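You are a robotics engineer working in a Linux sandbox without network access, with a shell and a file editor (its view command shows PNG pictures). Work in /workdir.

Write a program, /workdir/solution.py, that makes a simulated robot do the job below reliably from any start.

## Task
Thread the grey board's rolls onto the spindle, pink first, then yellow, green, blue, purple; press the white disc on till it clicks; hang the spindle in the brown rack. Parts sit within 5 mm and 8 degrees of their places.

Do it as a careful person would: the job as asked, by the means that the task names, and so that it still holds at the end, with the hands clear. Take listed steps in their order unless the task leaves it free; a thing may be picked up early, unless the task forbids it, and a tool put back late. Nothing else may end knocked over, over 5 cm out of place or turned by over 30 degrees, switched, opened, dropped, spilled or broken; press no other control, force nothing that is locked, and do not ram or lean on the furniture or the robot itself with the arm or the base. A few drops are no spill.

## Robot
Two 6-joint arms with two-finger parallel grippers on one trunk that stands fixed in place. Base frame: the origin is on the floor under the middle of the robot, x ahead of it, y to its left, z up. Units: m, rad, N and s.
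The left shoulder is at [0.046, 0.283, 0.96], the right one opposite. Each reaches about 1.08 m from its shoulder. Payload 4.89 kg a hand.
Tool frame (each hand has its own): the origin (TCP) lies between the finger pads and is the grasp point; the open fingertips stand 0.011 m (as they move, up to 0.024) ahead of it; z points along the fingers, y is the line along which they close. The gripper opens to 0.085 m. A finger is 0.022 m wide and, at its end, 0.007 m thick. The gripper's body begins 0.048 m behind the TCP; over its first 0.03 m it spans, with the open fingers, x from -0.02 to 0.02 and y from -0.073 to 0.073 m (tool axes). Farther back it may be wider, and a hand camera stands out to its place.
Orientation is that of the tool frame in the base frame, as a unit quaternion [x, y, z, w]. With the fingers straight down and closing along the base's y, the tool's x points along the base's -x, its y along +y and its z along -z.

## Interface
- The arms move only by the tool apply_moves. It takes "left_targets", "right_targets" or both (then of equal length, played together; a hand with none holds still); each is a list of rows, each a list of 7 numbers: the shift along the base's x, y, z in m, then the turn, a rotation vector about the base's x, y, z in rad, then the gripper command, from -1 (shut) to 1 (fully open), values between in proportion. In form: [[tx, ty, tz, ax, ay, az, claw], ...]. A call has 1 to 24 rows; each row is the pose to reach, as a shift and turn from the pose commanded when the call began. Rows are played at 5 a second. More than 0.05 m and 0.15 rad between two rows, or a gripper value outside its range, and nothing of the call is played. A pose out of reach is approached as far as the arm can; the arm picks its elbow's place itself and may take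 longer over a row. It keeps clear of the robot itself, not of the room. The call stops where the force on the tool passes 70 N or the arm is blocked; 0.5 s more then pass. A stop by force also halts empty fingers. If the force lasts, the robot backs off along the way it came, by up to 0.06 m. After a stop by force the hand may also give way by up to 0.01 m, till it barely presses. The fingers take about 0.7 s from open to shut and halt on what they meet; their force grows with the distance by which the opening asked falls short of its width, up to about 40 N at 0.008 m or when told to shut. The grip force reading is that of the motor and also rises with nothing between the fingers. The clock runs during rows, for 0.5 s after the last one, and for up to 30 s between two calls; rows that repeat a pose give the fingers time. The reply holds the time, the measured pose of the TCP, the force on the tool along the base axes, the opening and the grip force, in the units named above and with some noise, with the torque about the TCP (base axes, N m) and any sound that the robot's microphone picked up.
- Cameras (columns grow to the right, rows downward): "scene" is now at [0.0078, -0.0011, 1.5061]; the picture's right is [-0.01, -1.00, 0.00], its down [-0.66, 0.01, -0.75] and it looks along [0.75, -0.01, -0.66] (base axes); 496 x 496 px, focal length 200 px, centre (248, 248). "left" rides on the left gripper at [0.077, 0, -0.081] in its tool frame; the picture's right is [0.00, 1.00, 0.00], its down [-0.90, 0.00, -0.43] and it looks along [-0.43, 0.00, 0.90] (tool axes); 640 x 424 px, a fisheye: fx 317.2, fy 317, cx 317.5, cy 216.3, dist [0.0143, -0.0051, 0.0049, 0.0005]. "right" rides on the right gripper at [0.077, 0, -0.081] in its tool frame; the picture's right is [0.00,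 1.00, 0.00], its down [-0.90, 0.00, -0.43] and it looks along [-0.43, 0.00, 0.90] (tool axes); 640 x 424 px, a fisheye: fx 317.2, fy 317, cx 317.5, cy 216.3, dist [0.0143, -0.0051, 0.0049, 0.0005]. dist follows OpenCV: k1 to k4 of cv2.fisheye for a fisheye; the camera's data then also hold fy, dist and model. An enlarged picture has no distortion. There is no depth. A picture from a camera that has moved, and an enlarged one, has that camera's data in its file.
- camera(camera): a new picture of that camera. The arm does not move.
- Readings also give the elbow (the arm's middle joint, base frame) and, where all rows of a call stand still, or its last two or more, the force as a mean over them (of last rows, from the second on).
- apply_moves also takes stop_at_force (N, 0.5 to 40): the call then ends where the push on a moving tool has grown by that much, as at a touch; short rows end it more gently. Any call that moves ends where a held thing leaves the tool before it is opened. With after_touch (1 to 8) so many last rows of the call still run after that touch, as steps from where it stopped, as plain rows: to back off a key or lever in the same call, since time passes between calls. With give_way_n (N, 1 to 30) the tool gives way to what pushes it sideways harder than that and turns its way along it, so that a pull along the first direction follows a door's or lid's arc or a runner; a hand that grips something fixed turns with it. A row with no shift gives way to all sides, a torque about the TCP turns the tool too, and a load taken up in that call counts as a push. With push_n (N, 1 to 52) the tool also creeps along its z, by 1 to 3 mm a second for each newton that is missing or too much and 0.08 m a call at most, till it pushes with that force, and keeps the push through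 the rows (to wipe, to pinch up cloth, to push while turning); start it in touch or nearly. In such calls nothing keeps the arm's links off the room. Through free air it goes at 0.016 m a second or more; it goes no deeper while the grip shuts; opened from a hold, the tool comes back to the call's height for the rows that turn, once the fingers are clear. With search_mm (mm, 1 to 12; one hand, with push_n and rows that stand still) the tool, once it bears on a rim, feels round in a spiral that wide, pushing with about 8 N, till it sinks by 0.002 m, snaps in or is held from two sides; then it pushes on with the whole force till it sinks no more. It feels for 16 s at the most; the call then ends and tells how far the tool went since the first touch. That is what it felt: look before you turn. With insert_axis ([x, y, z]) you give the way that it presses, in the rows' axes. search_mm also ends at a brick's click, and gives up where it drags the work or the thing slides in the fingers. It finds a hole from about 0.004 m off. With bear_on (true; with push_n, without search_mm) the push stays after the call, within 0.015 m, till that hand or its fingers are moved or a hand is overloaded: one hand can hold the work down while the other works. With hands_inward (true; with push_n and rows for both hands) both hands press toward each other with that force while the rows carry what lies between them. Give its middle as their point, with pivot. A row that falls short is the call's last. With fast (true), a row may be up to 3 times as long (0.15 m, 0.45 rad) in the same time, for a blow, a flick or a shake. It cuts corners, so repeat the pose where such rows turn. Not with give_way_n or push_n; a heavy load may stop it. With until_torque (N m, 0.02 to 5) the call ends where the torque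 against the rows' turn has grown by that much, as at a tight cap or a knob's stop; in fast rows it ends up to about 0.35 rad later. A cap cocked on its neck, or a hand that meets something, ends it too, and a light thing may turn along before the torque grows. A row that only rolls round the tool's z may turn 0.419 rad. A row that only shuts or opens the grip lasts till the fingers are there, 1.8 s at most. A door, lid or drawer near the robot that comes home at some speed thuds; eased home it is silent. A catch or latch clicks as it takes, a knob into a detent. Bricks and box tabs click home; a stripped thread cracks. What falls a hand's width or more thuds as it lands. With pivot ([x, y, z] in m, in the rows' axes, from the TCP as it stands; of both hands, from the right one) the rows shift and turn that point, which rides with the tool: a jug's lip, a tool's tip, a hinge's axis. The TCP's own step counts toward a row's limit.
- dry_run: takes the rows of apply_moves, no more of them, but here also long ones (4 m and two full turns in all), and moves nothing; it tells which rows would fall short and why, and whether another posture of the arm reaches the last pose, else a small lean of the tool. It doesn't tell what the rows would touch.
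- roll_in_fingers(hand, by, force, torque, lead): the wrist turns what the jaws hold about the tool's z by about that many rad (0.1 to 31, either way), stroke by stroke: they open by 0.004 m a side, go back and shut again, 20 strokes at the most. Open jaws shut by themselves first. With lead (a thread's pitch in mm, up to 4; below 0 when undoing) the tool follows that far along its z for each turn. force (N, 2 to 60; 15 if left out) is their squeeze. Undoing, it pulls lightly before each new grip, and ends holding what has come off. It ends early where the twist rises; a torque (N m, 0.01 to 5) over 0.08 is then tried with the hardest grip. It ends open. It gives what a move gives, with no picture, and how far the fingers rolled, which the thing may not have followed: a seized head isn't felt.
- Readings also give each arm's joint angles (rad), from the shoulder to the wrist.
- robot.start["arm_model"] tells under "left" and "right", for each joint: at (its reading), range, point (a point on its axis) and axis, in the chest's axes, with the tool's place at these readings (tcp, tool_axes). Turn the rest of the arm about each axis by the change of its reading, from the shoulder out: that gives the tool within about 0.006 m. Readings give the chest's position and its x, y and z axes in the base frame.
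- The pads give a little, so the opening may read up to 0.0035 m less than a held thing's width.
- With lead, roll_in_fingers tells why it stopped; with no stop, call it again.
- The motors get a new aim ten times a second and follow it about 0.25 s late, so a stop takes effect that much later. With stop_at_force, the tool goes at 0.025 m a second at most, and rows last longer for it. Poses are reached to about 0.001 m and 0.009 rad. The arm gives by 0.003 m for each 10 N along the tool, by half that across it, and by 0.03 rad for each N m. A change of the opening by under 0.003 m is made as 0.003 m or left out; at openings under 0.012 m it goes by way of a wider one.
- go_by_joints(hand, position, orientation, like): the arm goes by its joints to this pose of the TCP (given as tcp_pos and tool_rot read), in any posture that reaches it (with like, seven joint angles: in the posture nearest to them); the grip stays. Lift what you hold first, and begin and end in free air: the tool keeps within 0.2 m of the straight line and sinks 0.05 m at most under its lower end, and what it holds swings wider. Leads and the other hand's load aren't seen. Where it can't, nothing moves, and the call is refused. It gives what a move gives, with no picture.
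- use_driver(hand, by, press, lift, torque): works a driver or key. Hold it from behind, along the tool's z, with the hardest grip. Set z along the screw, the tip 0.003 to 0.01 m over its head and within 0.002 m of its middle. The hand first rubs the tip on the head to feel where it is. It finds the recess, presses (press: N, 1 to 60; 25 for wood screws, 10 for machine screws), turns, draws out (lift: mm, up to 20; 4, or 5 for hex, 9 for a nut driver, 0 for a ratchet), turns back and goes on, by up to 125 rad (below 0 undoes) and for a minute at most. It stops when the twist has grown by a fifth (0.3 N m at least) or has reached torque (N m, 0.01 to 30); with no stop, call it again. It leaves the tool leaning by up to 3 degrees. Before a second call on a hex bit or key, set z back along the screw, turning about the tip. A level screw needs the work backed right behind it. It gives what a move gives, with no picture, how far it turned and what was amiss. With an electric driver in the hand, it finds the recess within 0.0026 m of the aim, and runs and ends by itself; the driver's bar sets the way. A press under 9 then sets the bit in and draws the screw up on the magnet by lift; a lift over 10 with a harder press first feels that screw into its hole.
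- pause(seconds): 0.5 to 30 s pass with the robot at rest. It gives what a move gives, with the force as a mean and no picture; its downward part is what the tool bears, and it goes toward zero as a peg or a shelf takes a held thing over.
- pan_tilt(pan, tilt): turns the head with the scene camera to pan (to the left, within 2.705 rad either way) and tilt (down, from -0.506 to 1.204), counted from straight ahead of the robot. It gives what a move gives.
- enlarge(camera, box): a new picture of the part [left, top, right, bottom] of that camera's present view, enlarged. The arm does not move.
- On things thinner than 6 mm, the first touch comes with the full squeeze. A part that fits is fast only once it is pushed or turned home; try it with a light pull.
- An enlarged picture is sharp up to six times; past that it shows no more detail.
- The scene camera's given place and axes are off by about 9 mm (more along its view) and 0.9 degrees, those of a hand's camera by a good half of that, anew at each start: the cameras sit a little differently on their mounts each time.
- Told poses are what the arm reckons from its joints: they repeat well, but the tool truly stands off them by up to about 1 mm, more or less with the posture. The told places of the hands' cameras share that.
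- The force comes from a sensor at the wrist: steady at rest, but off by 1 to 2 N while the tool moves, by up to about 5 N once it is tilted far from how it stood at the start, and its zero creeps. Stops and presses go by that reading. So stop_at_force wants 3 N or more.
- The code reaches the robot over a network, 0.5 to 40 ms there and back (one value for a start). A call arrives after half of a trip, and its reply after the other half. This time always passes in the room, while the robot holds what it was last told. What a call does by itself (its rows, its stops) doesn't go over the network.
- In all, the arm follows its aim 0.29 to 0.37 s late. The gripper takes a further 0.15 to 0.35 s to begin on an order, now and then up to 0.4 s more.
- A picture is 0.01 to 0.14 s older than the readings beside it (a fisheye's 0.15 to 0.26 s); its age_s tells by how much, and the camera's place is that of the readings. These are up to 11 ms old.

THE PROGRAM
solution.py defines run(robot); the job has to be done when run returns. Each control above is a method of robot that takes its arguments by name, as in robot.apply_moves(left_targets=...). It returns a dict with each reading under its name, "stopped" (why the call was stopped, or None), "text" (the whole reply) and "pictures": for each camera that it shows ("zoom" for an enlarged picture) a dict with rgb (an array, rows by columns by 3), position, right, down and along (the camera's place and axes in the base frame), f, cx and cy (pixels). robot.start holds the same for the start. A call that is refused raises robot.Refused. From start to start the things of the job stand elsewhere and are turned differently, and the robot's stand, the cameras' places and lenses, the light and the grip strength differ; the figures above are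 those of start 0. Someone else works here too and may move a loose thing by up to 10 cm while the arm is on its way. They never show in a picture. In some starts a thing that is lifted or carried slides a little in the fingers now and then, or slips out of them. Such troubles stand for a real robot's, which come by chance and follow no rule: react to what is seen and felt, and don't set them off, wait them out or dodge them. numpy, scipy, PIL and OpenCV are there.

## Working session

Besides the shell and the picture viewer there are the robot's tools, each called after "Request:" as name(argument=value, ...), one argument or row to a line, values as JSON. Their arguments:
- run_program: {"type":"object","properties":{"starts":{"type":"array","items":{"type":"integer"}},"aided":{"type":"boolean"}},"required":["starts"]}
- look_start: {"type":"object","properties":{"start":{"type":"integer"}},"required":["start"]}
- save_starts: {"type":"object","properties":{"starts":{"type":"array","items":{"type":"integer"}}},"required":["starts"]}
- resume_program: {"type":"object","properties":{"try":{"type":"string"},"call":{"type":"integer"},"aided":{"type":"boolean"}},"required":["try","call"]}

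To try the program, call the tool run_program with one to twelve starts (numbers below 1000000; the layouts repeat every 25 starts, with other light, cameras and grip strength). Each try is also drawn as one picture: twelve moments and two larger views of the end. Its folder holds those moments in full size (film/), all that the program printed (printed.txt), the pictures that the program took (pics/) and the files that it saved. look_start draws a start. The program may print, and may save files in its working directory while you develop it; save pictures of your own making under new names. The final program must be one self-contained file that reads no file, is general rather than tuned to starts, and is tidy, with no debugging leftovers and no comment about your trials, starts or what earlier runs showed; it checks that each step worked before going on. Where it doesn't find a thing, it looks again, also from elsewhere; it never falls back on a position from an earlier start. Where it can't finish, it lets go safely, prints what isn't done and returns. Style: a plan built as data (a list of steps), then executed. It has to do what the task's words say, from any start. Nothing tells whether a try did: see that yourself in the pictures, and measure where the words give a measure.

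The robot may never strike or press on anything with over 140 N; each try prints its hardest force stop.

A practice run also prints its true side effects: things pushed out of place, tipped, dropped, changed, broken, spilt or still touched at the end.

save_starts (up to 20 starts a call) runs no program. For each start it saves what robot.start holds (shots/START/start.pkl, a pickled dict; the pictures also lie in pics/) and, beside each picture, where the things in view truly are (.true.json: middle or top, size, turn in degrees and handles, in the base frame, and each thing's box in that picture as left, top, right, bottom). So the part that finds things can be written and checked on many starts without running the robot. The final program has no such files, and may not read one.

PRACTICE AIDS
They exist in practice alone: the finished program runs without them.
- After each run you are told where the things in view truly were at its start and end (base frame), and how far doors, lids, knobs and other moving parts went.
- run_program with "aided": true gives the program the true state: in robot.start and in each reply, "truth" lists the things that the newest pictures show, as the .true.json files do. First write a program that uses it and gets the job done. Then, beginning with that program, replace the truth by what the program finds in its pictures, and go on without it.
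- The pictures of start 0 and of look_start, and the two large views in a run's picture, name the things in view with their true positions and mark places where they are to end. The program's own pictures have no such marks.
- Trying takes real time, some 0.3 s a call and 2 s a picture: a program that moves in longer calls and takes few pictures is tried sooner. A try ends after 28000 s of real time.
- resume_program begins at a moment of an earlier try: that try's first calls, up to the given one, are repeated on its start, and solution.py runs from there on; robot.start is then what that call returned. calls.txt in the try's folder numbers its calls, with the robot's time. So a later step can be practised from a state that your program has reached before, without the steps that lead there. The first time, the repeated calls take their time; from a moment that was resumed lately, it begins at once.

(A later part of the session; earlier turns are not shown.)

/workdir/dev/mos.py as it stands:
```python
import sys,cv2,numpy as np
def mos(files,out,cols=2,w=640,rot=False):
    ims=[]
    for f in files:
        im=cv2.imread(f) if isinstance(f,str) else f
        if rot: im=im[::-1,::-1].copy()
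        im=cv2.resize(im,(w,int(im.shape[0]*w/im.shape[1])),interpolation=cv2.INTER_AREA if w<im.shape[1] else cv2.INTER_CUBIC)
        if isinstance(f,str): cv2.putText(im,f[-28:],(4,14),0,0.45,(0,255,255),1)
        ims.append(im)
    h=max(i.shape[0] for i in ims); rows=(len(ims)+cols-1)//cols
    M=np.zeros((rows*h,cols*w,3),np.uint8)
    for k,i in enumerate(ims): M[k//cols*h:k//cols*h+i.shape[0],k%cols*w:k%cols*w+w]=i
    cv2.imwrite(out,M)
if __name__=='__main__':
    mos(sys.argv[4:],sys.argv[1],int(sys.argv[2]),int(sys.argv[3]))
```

View /workdir/pics/a.png

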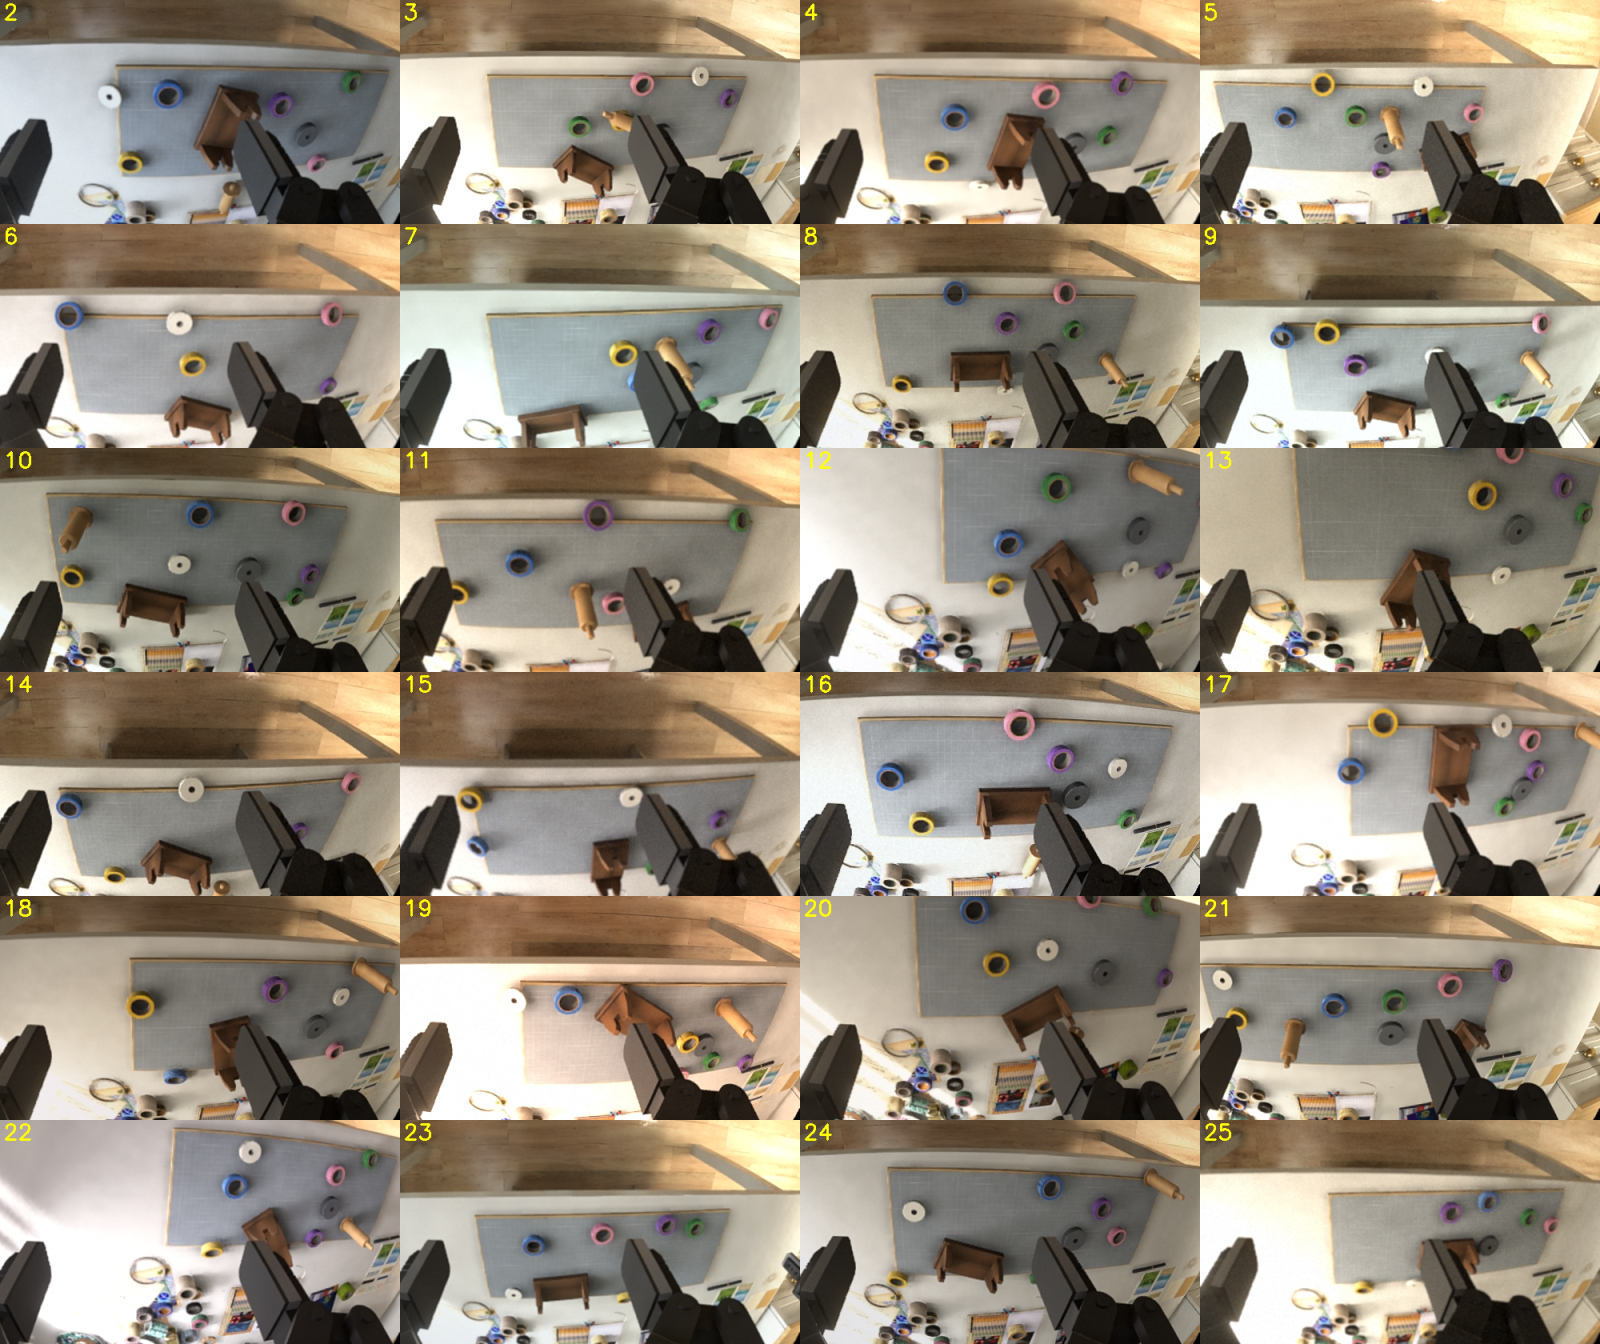

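```bash
cd /workdir; cat > dev/base0.py <<'E'
import numpy as np, pickle, cv2, time
from scipy.spatial.transform import Rotation as Rot
DOWN=Rot.from_quat([0,1,0,0])
CAM_P=np.array([0.077,0,-0.081])
def tool(yaw,tilt,roll=0):
    return Rot.from_euler('z',yaw,degrees=True)*Rot.from_euler('y',-tilt,degrees=True)*DOWN*Rot.from_euler('z',roll,degrees=True)
class Rig:
    def __init__(s,robot):
        s.r=robot; s.last=robot.start; s.log=[]; s.g={'left':1,'right':1}
    def pose(s,h): return np.array(s.last[h+'_tcp_pos']),Rot.from_quat(s.last[h+'_tool_rot'])
    def move(s,h,p,R=None,g=None,hold=2,step=0.04,**kw):
        p0,R0=s.pose(h); R=R0 if R is None else R
        if g is not None: s.g[h]=g
        d=np.array(p)-p0; rv=(R*R0.inv()).as_rotvec()
        n=int(max(1,np.ceil(np.linalg.norm(d)/step),np.ceil(np.linalg.norm(rv)/0.13)))
        if n+hold>24:
            s.move(h,p0+d/2,Rot.from_rotvec(rv/2)*R0,hold=0,step=step); return s.move(h,p,R,hold=hold,step=step,**kw)
        rows=[[*(d*k/n),*(rv*k/n),s.g[h]] for k in range(1,n+1)]; rows+=[rows[-1]]*hold
        r=s.last=s.r.apply_moves(**{h+'_targets':rows},**kw)
        p1,R1=s.pose(h)
        print(h,'err',np.round((p1-p)*1000,1),np.round((R1*R.inv()).as_rotvec()*1000,1),r['stopped'],'F',r[h+'_wrist_force'],'w',r[h+'_grip_width'],'q',r[h+'_joint angles'],'t',r['clock'])
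        return r
    def shot(s,h,box=None,tag=''):
        r=s.r.camera(camera=h) if box is None else s.r.enlarge(camera=h,box=box)
        pic=r['pictures'][h if box is None else 'zoom']
        if h+'_tcp_pos' in r: s.last=r
        s.log.append(dict(hand=h,tag=tag,pic=pic,pos=s.last[h+'_tcp_pos'],rot=s.last[h+'_tool_rot'],w=s.last[h+'_grip_width'],truth=r.get('truth')))
        return r
    def look(s,h,tgt,dist,R):
        along=R.apply([-0.43,0,0.903]); cam=np.array(tgt)-along*dist
        return s.move(h,cam-R.apply(CAM_P),R,hold=3)
    def save(s): pickle.dump(s.log,open('log.pkl','wb'))
E
cat dev/base0.py > solution.py; cat >> solution.py <<'E'
def run(robot):
    g=Rig(robot); T={t['name']:np.array(t['centre']) for t in robot.start['truth']}
    h='right'; c=np.array([0.76,-0.1,0.76])
    for yaw,tilt,d in [(0,0,.33),(50,0,.3),(100,-5,.3),(-45,0,.3),(0,30,.35),(0,-20,.3)]:
        g.look(h,c,d,tool(yaw,tilt)); r=g.shot(h,tag='cal')
    print(r.keys(), r['text'])
    B=[217,116,417,316]
    for yaw,tilt in [(0,0),(60,10),(-30,25),(90,30)]:
        g.look(h,T['walnut tape rack'],0.25,tool(yaw,tilt)); g.shot(h,B,'rack')
    for yaw,tilt in [(20,10),(70,20),(90,35)]:
        g.look(h,T['wooden spindle'],0.25,tool(yaw,tilt)); g.shot(h,B,'spindle')
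    B=[257,156,377,276]
    for yaw,tilt in [(0,0),(60,10),(-30,25)]:
        g.look(h,T['end disc'],0.2,tool(yaw,tilt)); g.shot(h,B,'disc')
    for yaw,tilt in [(0,0),(-60,20)]:
        g.look(h,T['blue washi roll'],0.2,tool(yaw,tilt)); g.shot(h,B,'roll')
    g.move(h,[0.6,-0.35,1.05],tool(0,0))
    h='left'; c=np.array([0.76,0.1,0.76])
    for yaw,tilt,d in [(0,0,.33),(-50,0,.3),(-100,-5,.3),(45,0,.3),(0,30,.35),(0,-20,.3)]:
        g.look(h,c,d,tool(yaw,tilt)); r=g.shot(h,tag='cal')
    for yaw,tilt in [(0,0),(-60,10),(-10,30)]:
        g.look(h,[0.78,0.09,0.77],0.2,tool(yaw,tilt)); g.shot(h,B,'socket')
    g.move(h,[0.7,0.07,0.9],tool(0,0))
    for w in (1,0.6,0.3,0.0,-0.4,-1):
        g.move(h,[0.725,0.07,0.79],tool(0,0),g=w,hold=5)
        g.shot(h,tag='fingers')
        r=g.move(h,[0.725,0.07,0.76],tool(0,0),hold=0,step=0.002,stop_at_force=4)
        print(r['left_tcp_pos'],r['text'] if w==1 else '')
        g.move(h,[0.725,0.07,0.79],tool(0,0))
    g.save()
E
```

```text
(no output)
```

Request:
run_program(
  starts=[2],
  aided=true,
)

```text
start 2: the program ran to its end; ended at 122 s after 80 calls; force stops 0; side effects: none; picture: runs/005_start2/film.png
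truly, at the start (base frame, m): walnut tape rack middle [0.729, -0.1, 0.791], turned -13.0 degrees; wooden spindle middle [0.946, -0.049, 0.766], turned 89.0 degrees; pink washi roll middle [0.858, 0.156, 0.766], turned -39.0 degrees; yellow washi roll middle [0.816, -0.26, 0.766], turned 88.0 degrees; green washi roll middle [0.653, 0.161, 0.766], turned -114.0 degrees; blue washi roll middle [0.674, -0.201, 0.766], turned 45.0 degrees; purple washi roll middle [0.697, -0.002, 0.766], turned -55.0 degrees; end disc middle [0.681, -0.289, 0.761], turned 60.0 degrees; grey craft board middle [0.75, 0.01, 0.761], turned -90.0 degrees
truly, at the end (base frame, m): walnut tape rack middle [0.729, -0.1, 0.791], turned -13.0 degrees; wooden spindle middle [0.946, -0.049, 0.766], turned 89.0 degrees; pink washi roll middle [0.858, 0.156, 0.766], turned -39.0 degrees; yellow washi roll middle [0.816, -0.26, 0.766], turned 88.0 degrees; green washi roll middle [0.653, 0.161, 0.766], turned -114.0 degrees; blue washi roll middle [0.674, -0.201, 0.766], turned 45.0 degrees; purple washi roll middle [0.697, -0.002, 0.766], turned -55.0 degrees; end disc middle [0.681, -0.289, 0.761], turned 60.0 degrees; grey craft board middle [0.75, 0.01, 0.761], turned -90.0 degrees; pen cap middle [0.899, 0.34, 0.756], turned -88.0 degrees; torn length of washi tape middle [1.074, 0.006, 0.767], its own corners [[1.081, 0.036, 0.755], [1.099, 0.015, 0.755], [1.098, 0.015, 0.778], [1.081, 0.036, 0.778]], 19% lying open; vintage label tape roll middle [1.076, 0.008, 0.767], turned -88.0 degrees; black journal pen middle [0.897, 0.394, 0.755], turned -88.0 degrees; squared page middle [1.105, 0.029, 0.754], turned to 180.0 degrees (shut 0.0, open 180.0); wide script tape roll middle [0.975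, -0.251, 0.77], turned -121.0 degrees; checked page middle [1.108, -0.068, 0.757], turned to -0.0 degrees (shut 0.0, open 180.0)
truly, parts that move: bead page marker turns from -100 (shut) to 100 (open) degrees: 0.4 at the start, 0.4 to 0.4 on the way, 0.4 at the end; checked page turns from 0 (shut) to 180 (open) degrees: -0 at the start, -0 to -0 on the way, -0 at the end; bead page marker turns from -100 (shut) to 100 (open) degrees: 0.4 at the start, 0.4 to 0.4 on the way, 0.4 at the end; bead page marker turns from -100 (shut) to 100 (open) degrees: 0.4 at the start, 0.4 to 0.4 on the way, 0.4 at the end; tea-stained page turns from 0 (shut) to 180 (open) degrees: -0 at the start, -0 to -0 on the way, -0 at the end; squared page turns from 0 (shut) to 180 (open) degrees: 180 at the start, 180 to 180 on the way, 180 at the end; journal front cover turns from 0 (shut) to 180 (open) degrees: 180 at the start, 180 to 180 on the way, 180 at the end
 1.4] w 0.0684 q [0.305, 0.845, 0.0, 1.333, 2.176, 1.571, 0.3] t 100.6
[0.7249, 0.0698, 0.7762] 
left err [ 0.  -0.2 -0.5] [0. 2. 4.] None F [0.3, -0.3, 0.3] w 0.0684 q [0.305, 0.827, 0.0, 1.328, 2.154, 1.571, 0.309] t 101.9
left err [0.2 0.3 0.3] [0. 2. 4.] None F [0.5, 0.0, 0.2] w 0.0553 q [0.305, 0.826, 0.0, 1.328, 2.152, 1.571, 0.309] t 103.8
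left err [ 0.3  0.5 19.3] [-2. -4. -2.] stopped in row 8 (left hand): the force on the tool changed by as much as was asked; the commanded pose now lies on the row's line, as far along as the tool got F [0.5, -0.4, 1.6] w 0.0553 q [0.304, 0.84, 0.0, 1.337, 2.18, 1.571, 0.304] t 105.9
[0.7253, 0.0705, 0.7793] 
left err [-0.2 -0.2  0.1] [ 0. -6. -2.] None F [0.5, -0.2, 0.0] w 0.0553 q [0.305, 0.824, 0.0, 1.333, 2.162, 1.571, 0.305] t 107.2
left err [ 0.  -0.2  0.1] [ 2.  4. -2.] None F [0.4, -0.1, 0.0] w 0.0425 q [0.305, 0.827, 0.0, 1.325, 2.147, 1.571, 0.304] t 109.1
left err [ 0.2  0.7 21.5] [ 0.  4. -2.] stopped in row 7 (left hand): the force on the tool changed by as much as was asked; the commanded pose now lies on the row's line, as far along as the tool got F [0.1, -0.2, 1.0] w 0.0425 q [0.304, 0.838, 0.0, 1.328, 2.162, 1.571, 0.304] t 111.1
[0.7252, 0.0707, 0.7815] 
left err [ 0.  -0.6 -0.4] [0. 4. 6.] None F [0.3, -0.1, 0.0] w 0.0425 q [0.305, 0.827, 0.0, 1.325, 2.149, 1.571, 0.314] t 112.4
left err [ 0.1 -0.5  0.7] [ 0. -6. -2.] None F [0.0, 0.1, 0.0] w 0.0252 q [0.305, 0.824, 0.0, 1.332, 2.161, 1.571, 0.305] t 114.2
left err [ 0.3  0.5 23.1] [-2. -4. -2.] stopped in row 7 (left hand): the force on the tool changed by as much as was asked; the commanded pose now lies on the row's line, as far along as the tool got F [0.3, -0.2, 1.3] w 0.0252 q [0.305, 0.833, 0.0, 1.337, 2.175, 1.571, 0.304] t 116.2
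[0.7253, 0.0705, 0.7831] 
left err [-0.3 -0.4  0.4] [ 0.  4. -2.] None F [0.3, 0.5, -0.3] w 0.0252 q [0.305, 0.827, 0.0, 1.325, 2.147, 1.571, 0.305] t 117.5
left err [ 0.2  0.5 -0.5] [ 0.  4. -2.] None F [0.0, 0.2, -0.2] w 0.0 q [0.304, 0.827, 0.0, 1.326, 2.149, 1.571, 0.304] t 119.4
left err [ 0.1  0.5 23.2] [ 6. -2.  6.] stopped in row 6 (left hand): the force on the tool changed by as much as was asked; the commanded pose now lies on the row's line, as far along as the tool got F [0.0, 0.3, 1.0] w 0.0 q [0.307, 0.834, 0.0, 1.332, 2.168, 1.576, 0.311] t 121.1
[0.7251, 0.0705, 0.7832] 
left err [ 0.  -0.6  0.2] [-4. -2. -4.] None F [0.3, 0.1, 0.0] w 0.0 q [0.305, 0.826, 0.0, 1.33, 2.157, 1.567, 0.302] t 122.4
```

```bash
cd /workdir; ls runs/005_start2; grep -v '^\(left_\|right_\|chest\|head\)' runs/005_start2/printed.txt | cut -c1-420 | head -50; python3 - <<'E'
import sys,pickle; sys.path.insert(0,'dev')
from mos import mos
L=pickle.load(open('runs/005_start2/log.pkl','rb'))
im=lambda t:[l['pic']['rgb'][...,::-1].copy() for l in L if l['tag'] in t]
mos(im(['rack','spindle','disc','roll','socket']),'pics/a.png',4,400)
mos(im(['cal','fingers']),'pics/b.png',4,400)
E
```

```text
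calls.txt
film
film.png
log.pkl
pics
printed.txt
solution.py
right err [0.1 0.5 0. ] [0. 0. 0.] None F [0.0, -0.5, 0.7] w 0.0851 q [0.278, 0.546, 0.0, 1.293, 1.84, 1.571, 0.278] t 2.5
right err [ 0.  -0.7  0.4] [0. 0. 1.] None F [0.2, 0.2, 0.7] w 0.0851 q [0.209, 0.592, 0.0, 1.292, 1.883, 1.571, -0.663] t 5.2
right err [-0.4  0.3 -0.1] [-2.  -2.5 -0. ] None F [-0.3, 0.7, 0.2] w 0.0851 q [0.236, 0.696, 0.0, 1.108, 1.801, 1.66, -1.51] t 7.9
right err [ 0.4  0.3 -0.4] [-0.8 -1.8 -0.5] None F [0.0, -0.2, 0.7] w 0.0851 q [0.316, 0.667, 0.0, 1.169, 1.838, 1.573, 1.101] t 13.3
right err [-0.4 -0.2  0.4] [ 4.9 -2.2 -2.8] None F [1.2, 1.5, 2.6] w 0.0851 q [0.412, 0.3, 0.0, 2.054, 2.843, 1.772, 0.365] t 16.2
right err [ 0.3 -0.3 -0.7] [0.7 2.6 3.9] None F [-0.8, -1.1, 0.1] w 0.0851 q [0.223, 1.042, 0.0, 0.421, 1.119, 1.494, 0.206] t 18.9
dict_keys(['stopped', 'text', 'taken', 'truth', 'pictures']) taken
right err [0.  0.1 0.6] [-2.  0.  4.] None F [0.4, -0.7, 0.9] w 0.0851 q [0.276, 0.583, 0.0, 1.342, 1.925, 1.573, 0.272] t 20.9
right err [-0.1  0.2  0. ] [-0.7  3.3 -3. ] None F [-0.2, -0.5, 2.5] w 0.0851 q [0.161, 0.496, 0.0, 1.548, 2.152, 1.436, -0.876] t 24.0
right err [-0.2 -0.4 -0.3] [ 1.2 -2.2  1.8] None F [0.5, 1.5, 1.3] w 0.0851 q [0.483, 0.538, 0.0, 1.634, 2.417, 1.937, 0.96] t 27.9
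right err [-0.5 -0.1 -0. ] [ 1.3 -3.4 -3.8] None F [-1.0, -1.7, 3.2] w 0.0851 q [-0.052, 0.565, 0.0, 1.557, 2.098, 1.045, -1.627] t 32.6
right err [ 0.6  0.5 -0.2] [7.3 3.  0.7] None F [-0.3, -0.2, 1.9] w 0.0851 q [0.244, 1.04, 0.0, 0.661, 1.874, 1.545, -0.103] t 36.0
right err [-0.1  0.1  0.3] [-5.1 -5.2 -1.3] None F [-1.3, -0.6, 2.9] w 0.0851 q [0.103, 1.03, 0.0, 0.733, 1.927, 1.264, -1.093] t 38.7
right err [ 0.1  0.  -0.3] [ 5.8 -1.8  0.9] None F [-1.1, -2.7, 3.6] w 0.0851 q [-0.012, 1.196, 0.0, 0.506, 1.695, 0.955, -1.588] t 40.8
right err [-0.1 -0.8 -0.1] [4. 2. 0.] None F [0.4, -0.1, 1.7] w 0.0851 q [-0.007, 0.482, 0.0, 1.728, 2.208, 1.567, -0.007] t 44.8
right err [0.1 0.7 0.6] [-0.  -5.5 -5.3] None F [-0.2, -0.3, 2.1] w 0.0851 q [-0.105, 0.435, 0.0, 1.85, 2.361, 1.412, -1.143] t 47.9
right err [-0.2 -0.2 -0.1] [3.7 1.6 4.4] None F [0.9, 1.8, 2.1] w 0.0851 q [0.143, 0.442, 0.0, 2.049, 2.841, 1.829, 0.618] t 51.8
right err [ 0.2 -0.2  0.2] [-2.  0.  0.] None F [-0.4, -1.1, 0.6] w 0.0851 q [0.138, 0.51, 0.0, 1.667, 2.176, 1.573, 0.136] t 54.3
right err [ 0.6 -0.1 -0.5] [-0.3 -3.5  1.3] None F [0.7, 0.9, -0.5] w 0.0851 q [0.325, 0.552, 0.0, 1.7, 2.325, 1.913, 1.358] t 57.5
right err [-0.4  0.5  0.6] [ 0.  2. -4.] None F [-0.3, 0.4, 1.4] w 0.0851 q [-0.119, 0.11, 0.0, 1.693, 1.799, 1.571, -0.115] t 60.4
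left err [ 0.4  0.1 -0.1] [-2.  0.  2.] None F [0.1, 0.0, 0.2] w 0.0851 q [0.276, 0.546, 0.0, 1.293, 1.84, 1.569, 0.279] t 62.9
left err [-0.3 -0.6 -0.1] [7.1 1.1 1.7] None F [-0.1, 0.1, 0.7] w 0.0851 q [0.215, 0.595, 0.0, 1.288, 1.88, 1.576, -0.658] t 65.6
left err [0.3 0.5 0.4] [-3.4  1.1 -5.5] None F [0.1, 0.4, 0.3] w 0.0851 q [0.234, 0.696, 0.0, 1.107, 1.798, 1.655, -1.517] t 68.3
left err [-0.1 -0.  -0.1] [ 3.4 -2.9  3.1] None F [0.5, -0.1, -0.1] w 0.0851 q [0.316, 0.665, 0.0, 1.173, 1.84, 1.574, 1.105] t 73.6
left err [-0.7  0.1  0.1] [-1.9  1.6 -0.5] None F [-0.1, 0.7, -0.2] w 0.0851 q [0.41, 0.298, 0.0, 2.053, 2.838, 1.77, 0.361] t 76.6
left err [ 0.6  0.  -0.5] [-2.3  0.6 -1.6] None F [0.8, -0.6, 0.4] w 0.0851 q [0.223, 1.04, 0.0, 0.426, 1.124, 1.494, 0.208] t 79.3
left err [0.2 0.1 0.5] [ 6. -4. -2.] None F [0.6, 0.0, 0.8] w 0.0851 q [0.264, 0.806, 0.0, 1.134, 1.943, 1.576, 0.264] t 81.2
left err [-0.  -0.2  0.2] [2.3 2.1 2.1] None F [-0.1, -0.1, 1.0] w 0.0851 q [0.194, 0.723, 0.0, 1.34, 2.173, 1.442, -0.845] t 84.3
left err [-0.8 -0.2 -0.3] [1.3 3.8 0.7] None F [-0.2, 1.1, 0.1] w 0.0851 q [0.284, 0.641, 0.0, 1.758, 2.916, 1.625, 0.096] t 87.3
left err [0.5 0.4 0. ] [-4. -4. -4.] None F [-0.1, 0.4, 0.1] w 0.0851 q [0.314, 0.649, 0.0, 1.333, 1.988, 1.566, 0.311] t 89.4
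left err [-0.4 -0.1 -0.2] [-4.  2.  8.] None F [-0.1, 0.3, 0.4] w 0.0851 q [0.304, 0.826, 0.0, 1.332, 2.155, 1.567, 0.311] t 91.7
left err [ 0.7 -0.1 10.1] [0. 2. 2.] stopped in row 13 (left hand): the force on the tool changed by as much as was asked; the commanded pose now lies on the row's line, as far along as the tool got F [0.1, 0.8, 1.5] w 0.0851 q [0.305, 0.855, 0.0, 1.332, 2.185, 1.571, 0.305] t 94.8
[0.7257, 0.0699, 0.7701] clock: 94.8
left joints allow a turn about the tool's z of: [3.316, -2.618]
stopped in row 13 (left hand): the force on the tool changed by as much as was asked; the commanded pose now lies on the row's line, as far along as the tool got
left err [-0.4 -0.3 -0.1] [2. 2. 2.] None F [0.4, 0.1, -0.5] w 0.0851 q [0.305, 0.826, 0.0, 1.328, 2.152, 1.573, 0.307] t 96.1
left err [-0.3  0.9 -0.2] [ 0. -8. -6.] None F [0.4, 0.2, 0.0] w 0.0684 q [0.305, 0.822, 0.0, 1.339, 2.168, 1.573, 0.3] t 98.0
left err [-0.1 -0.2 16.2] [ 0.  2. -6.] stopped in row 10 (left hand): the force on the tool changed by as much as was asked; the commanded pose now lies on the row's line, as far along as the tool got F [0.1, 0.3, 1.4] w 0.0684 q [0.305, 0.845, 0.0, 1.333, 2.176, 1.571, 0.3] t 100.6
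[0.7249, 0.0698, 0.7762] 
left err [ 0.  -0.2 -0.5] [0. 2. 4.] None F [0.3, -0.3, 0.3] w 0.0684 q [0.305, 0.827, 0.0, 1.328, 2.154, 1.571, 0.309] t 101.9
left err [0.2 0.3 0.3] [0. 2. 4.] None F [0.5, 0.0, 0.2] w 0.0553 q [0.305, 0.826, 0.0, 1.328, 2.152, 1.571, 0.309] t 103.8
left err [ 0.3  0.5 19.3] [-2. -4. -2.] stopped in row 8 (left hand): the force on the tool changed by as much as was asked; the commanded pose now lies on the row's line, as far along as the tool got F [0.5, -0.4, 1.6] w 0.0553 q [0.304, 0.84, 0.0, 1.337, 2.18, 1.571, 0.304] t 105.9
[0.7253, 0.0705, 0.7793] 
left err [-0.2 -0.2  0.1] [ 0. -6. -2.] None F [0.5, -0.2, 0.0] w 0.0553 q [0.305, 0.824, 0.0, 1.333, 2.162, 1.571, 0.305] t 107.2
left err [ 0.  -0.2  0.1] [ 2.  4. -2.] None F [0.4, -0.1, 0.0] w 0.0425 q [0.305, 0.827, 0.0, 1.325, 2.147, 1.571, 0.304] t 109.1
left err [ 0.2  0.7 21.5] [ 0.  4. -2.] stopped in row 7 (left hand): the force on the tool changed by as much as was asked; the commanded pose now lies on the row's line, as far along as the tool got F [0.1, -0.2, 1.0] w 0.0425 q [0.304, 0.838, 0.0, 1.328, 2.162, 1.571, 0.304] t 111.1
[0.7252, 0.0707, 0.7815] 
left err [ 0.  -0.6 -0.4] [0. 4. 6.] None F [0.3, -0.1, 0.0] w 0.0425 q [0.305, 0.827, 0.0, 1.325, 2.149, 1.571, 0.314] t 112.4
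left err [ 0.1 -0.5  0.7] [ 0. -6. -2.] None F [0.0, 0.1, 0.0] w 0.0252 q [0.305, 0.824, 0.0, 1.332, 2.161, 1.571, 0.305] t 114.2
left err [ 0.3  0.5 23.1] [-2. -4. -2.] stopped in row 7 (left hand): the force on the tool changed by as much as was asked; the commanded pose now lies on the row's line, as far along as the tool got F [0.3, -0.2, 1.3] w 0.0252 q [0.305, 0.833, 0.0, 1.337, 2.175, 1.571, 0.304] t 116.2
```

View /workdir/pics/a.png

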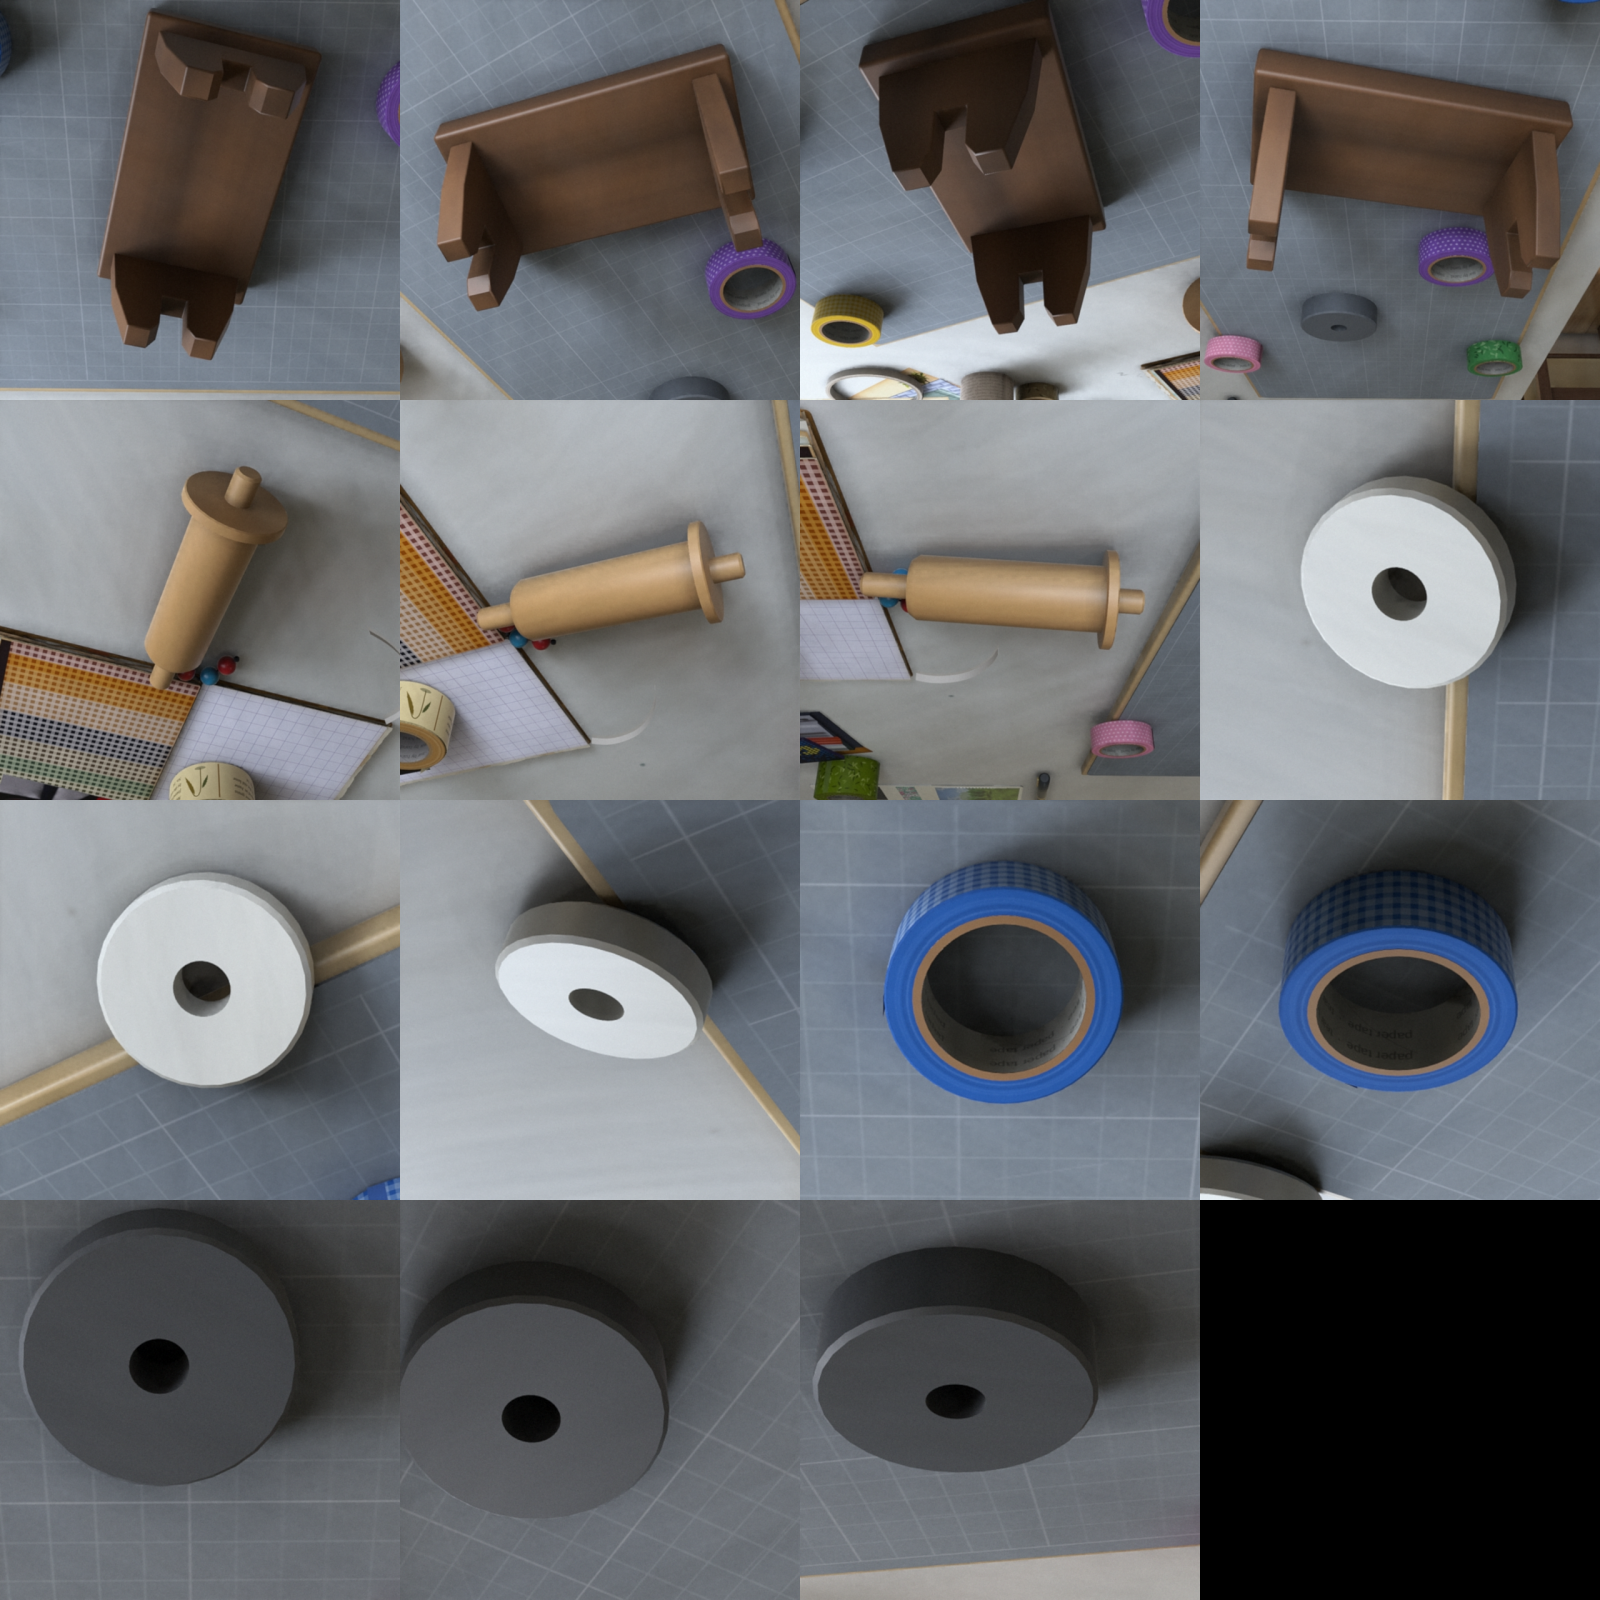

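View /workdir/pics/b.png

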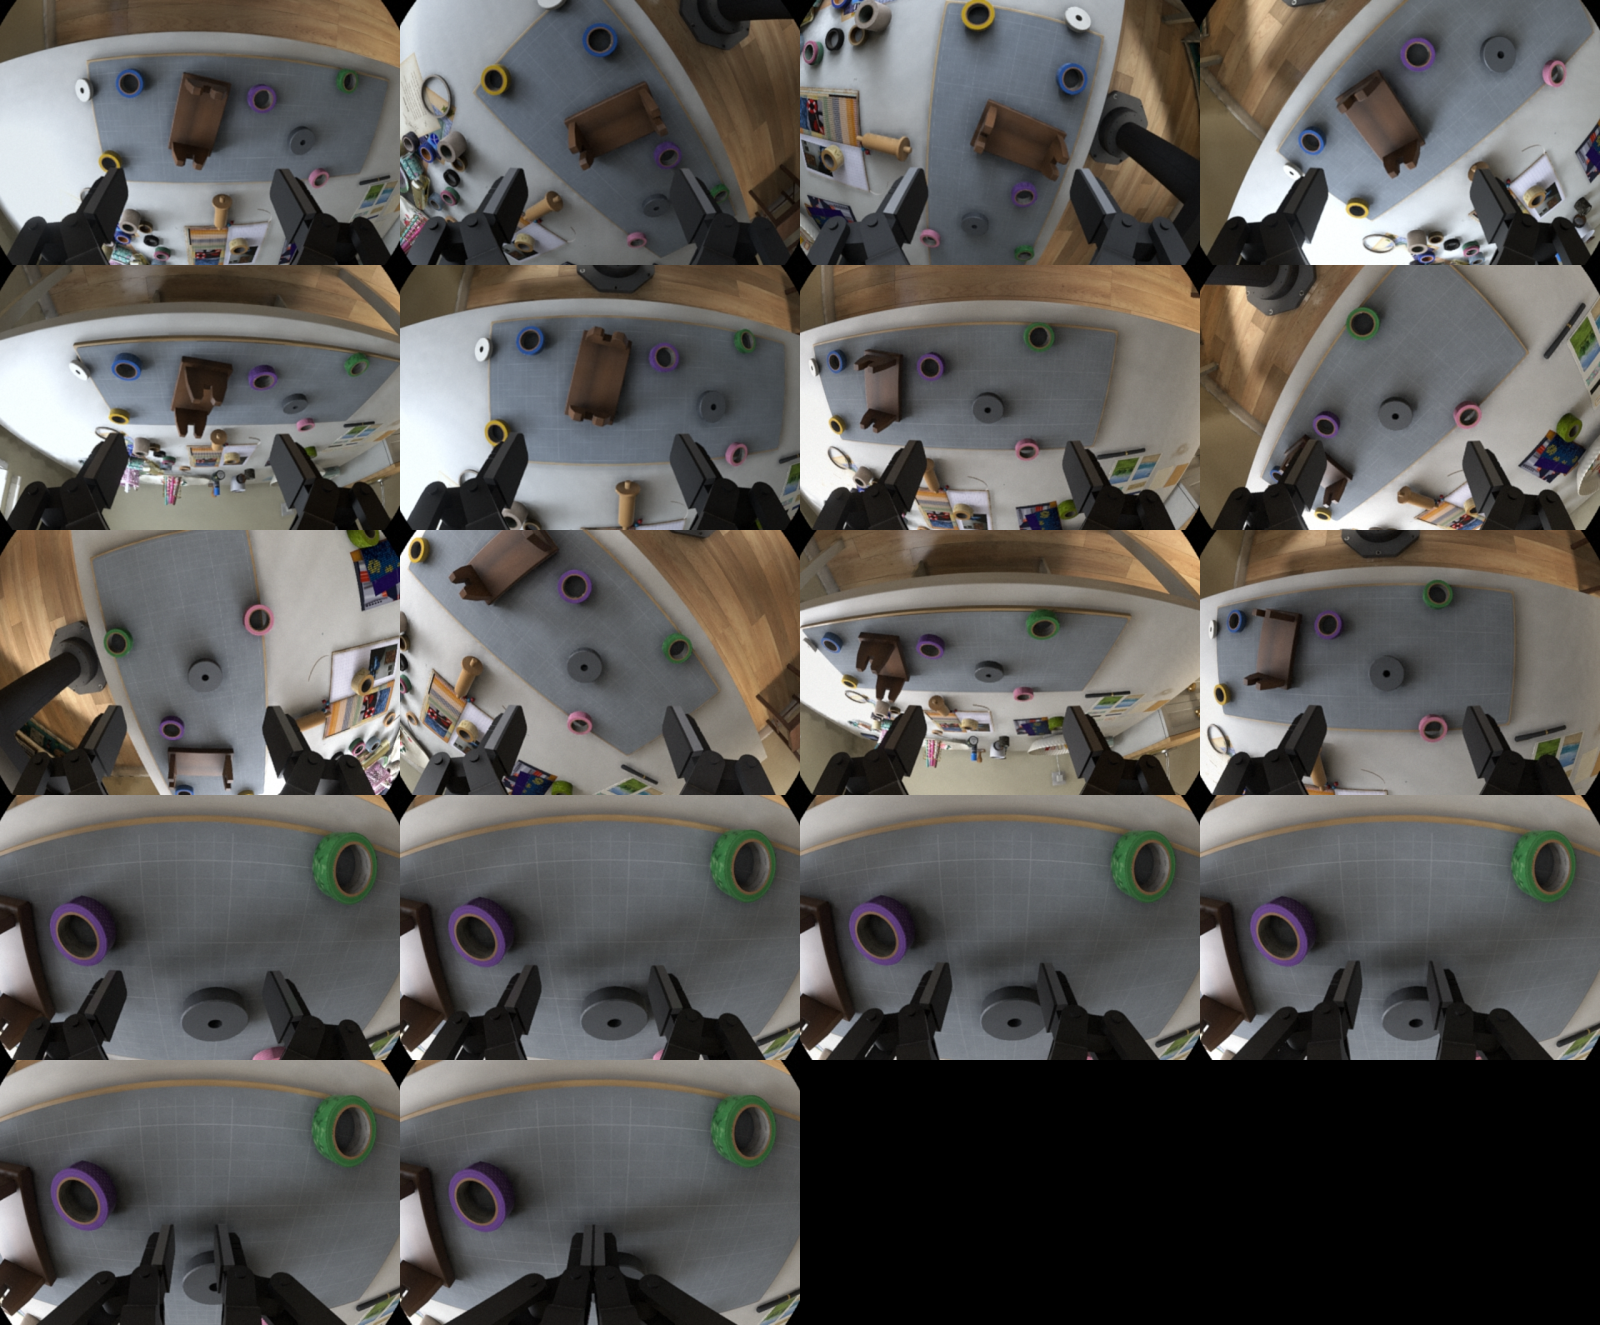

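```bash
cd /workdir; cat > dev/cal0.py <<'E'
import numpy as np,cv2,pickle,sys,time
from scipy.spatial.transform import Rotation as Rot
from scipy.optimize import least_squares
class View:
    def __init__(s,pic,fix=np.zeros(6)):
        s.pic=pic; s.rgb=pic['rgb']; s.f=np.array([pic['f'],pic.get('fy',pic['f'])]); s.c=np.array([pic['cx'],pic['cy']]); s.dist=pic.get('dist')
        s.R0=Rot.from_matrix(np.c_[pic['right'],pic['down'],pic['along']]).as_matrix(); s.p0=np.array(pic['position']); s.set(fix)
    def set(s,fix):
        s.p=s.p0+s.R0@fix[:3]; s.R=s.R0@Rot.from_rotvec(fix[3:6]).as_matrix()
    def project(s,P):
        q=(P-s.p)@s.R
        if s.dist is None: return q[...,:2]/q[...,2:]*s.f+s.c
        r=np.hypot(q[...,0],q[...,1])+1e-12; t=np.arctan2(r,q[...,2]); t2=t*t; k=s.dist
        return q[...,:2]*(t*(1+t2*(k[0]+t2*(k[1]+t2*(k[2]+t2*k[3]))))/r)[...,None]*s.f+s.c
    def local(s,uv):
        m=(uv-s.c)/s.f
        if s.dist is None:
            d=np.concatenate([m,np.ones(m.shape[:-1]+(1,))],-1); return d/np.linalg.norm(d,axis=-1,keepdims=True)
        r=np.linalg.norm(m,axis=-1)+1e-12; t=r.copy(); k=s.dist
        for _ in range(6):
            t2=t*t; t=r/(1+t2*(k[0]+t2*(k[1]+t2*(k[2]+t2*k[3]))))
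        return np.concatenate([m*(np.sin(t)/r)[...,None],np.cos(t)[...,None]],-1)
    def rays(s,uv): return s.local(uv)@s.R.T
def calibrate(views,intr=False):
    sift=cv2.SIFT_create(nfeatures=1500,contrastThreshold=0.015,enable_precise_upscale=True)
    feats=[]
    for v in views:
        kp,de=sift.detectAndCompute(cv2.cvtColor(v.rgb,cv2.COLOR_RGB2GRAY),None)
        feats.append((np.array([k.pt for k in kp]),de,np.array([k.size for k in kp])))
    M=[]
    for i in range(len(views)):
        for j in range(i):
            for a,b in cv2.BFMatcher().knnMatch(feats[i][1],feats[j][1],k=2):
                if a.distance<0.8*b.distance: M.append((i,j,*feats[i][0][a.queryIdx],*feats[j][0][a.trainIdx]))
    M=np.array(M); I=M[:,0].astype(int); J=M[:,1].astype(int)
    R0=np.array([v.R0 for v in views]); p0=np.array([v.p0 for v in views]); v0=views[0]; f0=v0.f.copy(); c0=v0.c.copy()
    def geo(x,k):
        if len(x)>6: v0.f=f0*(1+x[6]); v0.c=c0+x[7:9]*300
        R=R0@Rot.from_rotvec(x[3:6]).as_matrix(); p=p0+R0@x[:3]
        a=np.einsum('nij,nj->ni',R[I[k]],v0.local(M[k,2:4])); b=np.einsum('nij,nj->ni',R[J[k]],v0.local(M[k,4:6]))
        v0.f=f0; v0.c=c0
        d=p[J[k]]-p[I[k]]; n=np.cross(a,b); nn=(n*n).sum(1)
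        ta=(np.cross(d,b)*n).sum(1)/nn; tb=(np.cross(d,a)*n).sum(1)/nn
        return (d*n).sum(1)/np.sqrt(nn)/np.hypot(ta,tb)*317, p[I[k]]+a*ta[:,None], np.minimum(ta,tb)
    x=np.zeros(9 if intr else 6); al=np.arange(len(M))
    for gate,sc in((15,3),(4,1),(1.5,0.3)):
        e,P,t=geo(x,al); k=al[(abs(e)<gate)&(t>0.12)&(P[:,2]>0.72)&(P[:,2]<0.9)&(t<0.7)]
        r=least_squares(lambda x:np.r_[geo(x,k)[0],x/0.01*0.3],x,loss='cauchy',f_scale=sc,x_scale=0.001); x=r.x
    e,P,t=geo(x,k); cov=np.linalg.inv(r.jac.T@r.jac)*np.mean(e**2)
    print(len(M),len(k),'med',np.median(abs(e)).round(3),'x',(x*1000).round(2),'sd',(np.sqrt(np.diag(cov))*1000).round(2))
    return x,P
if __name__=='__main__':
    L=pickle.load(open(sys.argv[1],'rb'))
    out={}
    for h in('left','right'):
        V=[View(l['pic']) for l in L if l['hand']==h and l['tag']=='cal']
        t=time.time(); x,P=calibrate(V); print(time.time()-t,np.histogram(P[:,2],np.arange(0.744,0.78,0.002))[0]); out[h]=x
        calibrate(V,True); calibrate(V[:3]+V[5:]); calibrate(V[2:])
        l=[l for l in L if l['hand']==h]; 
        A=[(Rot.from_quat(a['rot']).as_matrix(),np.array(a['pos']),View(a['pic'])) for a in l]
        print(np.mean([R.T@(v.p0-p) for R,p,v in A],0),np.mean([R.T@v.R0 for R,p,v in A],0).round(4))
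    pickle.dump(out,open('dev/fix2.pkl','wb'))
E
python3 dev/cal0.py runs/005_start2/log.pkl
```

```text
1785 528 med 0.207 x [ 3.52 -0.95  4.42  1.57 -2.13  1.84] sd [0.37 0.35 2.51 0.59 1.05 2.  ]
0.8567991256713867 [ 8  6 29 31 79 57 77 43 19 22 16 14  6 13 31 15 13  5]
1785 526 med 0.198 x [ 3.67 -1.86 -1.3   2.95 -3.33  2.83 12.76 -0.76 -4.27] sd [0.42 0.79 3.86 4.21 2.8  2.08 8.05 3.01 6.  ]
809 282 med 0.228 x [ 2.89 -1.28  6.4   1.88 -0.95  1.25] sd [0.62 0.53 3.98 1.21 1.71 3.  ]
525 79 med 0.3 x [ 4.33  0.57 -4.53  4.05 -4.24  3.96] sd [0.99 1.01 8.32 2.44 2.87 6.31]
[ 0.07636293  0.00067247 -0.08179006] [[-8.000e-04 -9.029e-01 -4.299e-01]
 [ 1.000e+00 -1.000e-04 -1.600e-03]
 [ 1.400e-03 -4.299e-01  9.029e-01]]
1494 335 med 0.343 x [-0.73  3.04 13.98  4.09  7.59 -5.21] sd [0.54 0.55 4.1  1.04 1.68 3.54]
0.5986125469207764 [ 8 11 18 29 33 26 28 17 20 16 15 15 21 12 16  5  5  5]
1494 338 med 0.339 x [-0.91  2.83 12.39  5.93  3.78 -4.96  2.65 -4.37 -2.81] sd [0.68 1.22 5.43 6.84 6.14 3.71 9.95 6.85 9.54]
637 186 med 0.371 x [-1.2   3.06 12.55  4.74  9.07 -6.43] sd [0.88 0.65 7.27 1.77 2.61 6.31]
521 88 med 0.407 x [ 0.    4.48 14.49  6.35  4.96  0.07] sd [0.66 0.98 6.08 2.4  2.2  4.51]
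[ 0.076958    0.00041419 -0.08067657] [[-7.000e-04 -9.029e-01 -4.298e-01]
 [ 1.000e+00 -3.000e-04 -1.100e-03]
 [ 8.000e-04 -4.298e-01  9.029e-01]]
```

```bash
cd /workdir; cat dev/base0.py > solution.py; cat >> solution.py <<'E'
def run(robot):
    g=Rig(robot)
    g.move('right',[0.62,-0.25,1.0],tool(0,0))
    g.move('left',[0.62,0.22,1.05],tool(-90,55))
    B=[167,66,467,366]
    g.shot('left',B,'a')
    g.move('right',[0.62,-0.25,1.0],tool(90,0)); g.shot('left',B,'a')
    g.move('right',[0.62,-0.25,1.0],tool(90,0),g=0,hold=5); g.shot('left',B,'a')
    g.move('right',[0.62,-0.25,1.0],tool(0,0)); 
    g.move('right',[0.62,-0.25,1.0],tool(-90,0),g=-0.35); g.shot('left',B,'a')
    g.move('right',[0.62,-0.25,1.0],tool(0,0),g=0); 
    g.move('left',[0.5,0.25,1.25],tool(-90,60)); g.shot('left',[107,6,527,424],'a')
    g.move('left',[0.55,0.45,1.05],tool(0,0))
    robot.pan_tilt(pan=-0.45,tilt=0.5)
    r=robot.enlarge(camera='scene',box=[178,178,318,318]); g.log.append(dict(tag='s',pic=r['pictures']['zoom'],pos=g.last['right_tcp_pos'],rot=g.last['right_tool_rot']))
    g.save()
E
```

```text
(no output)
```

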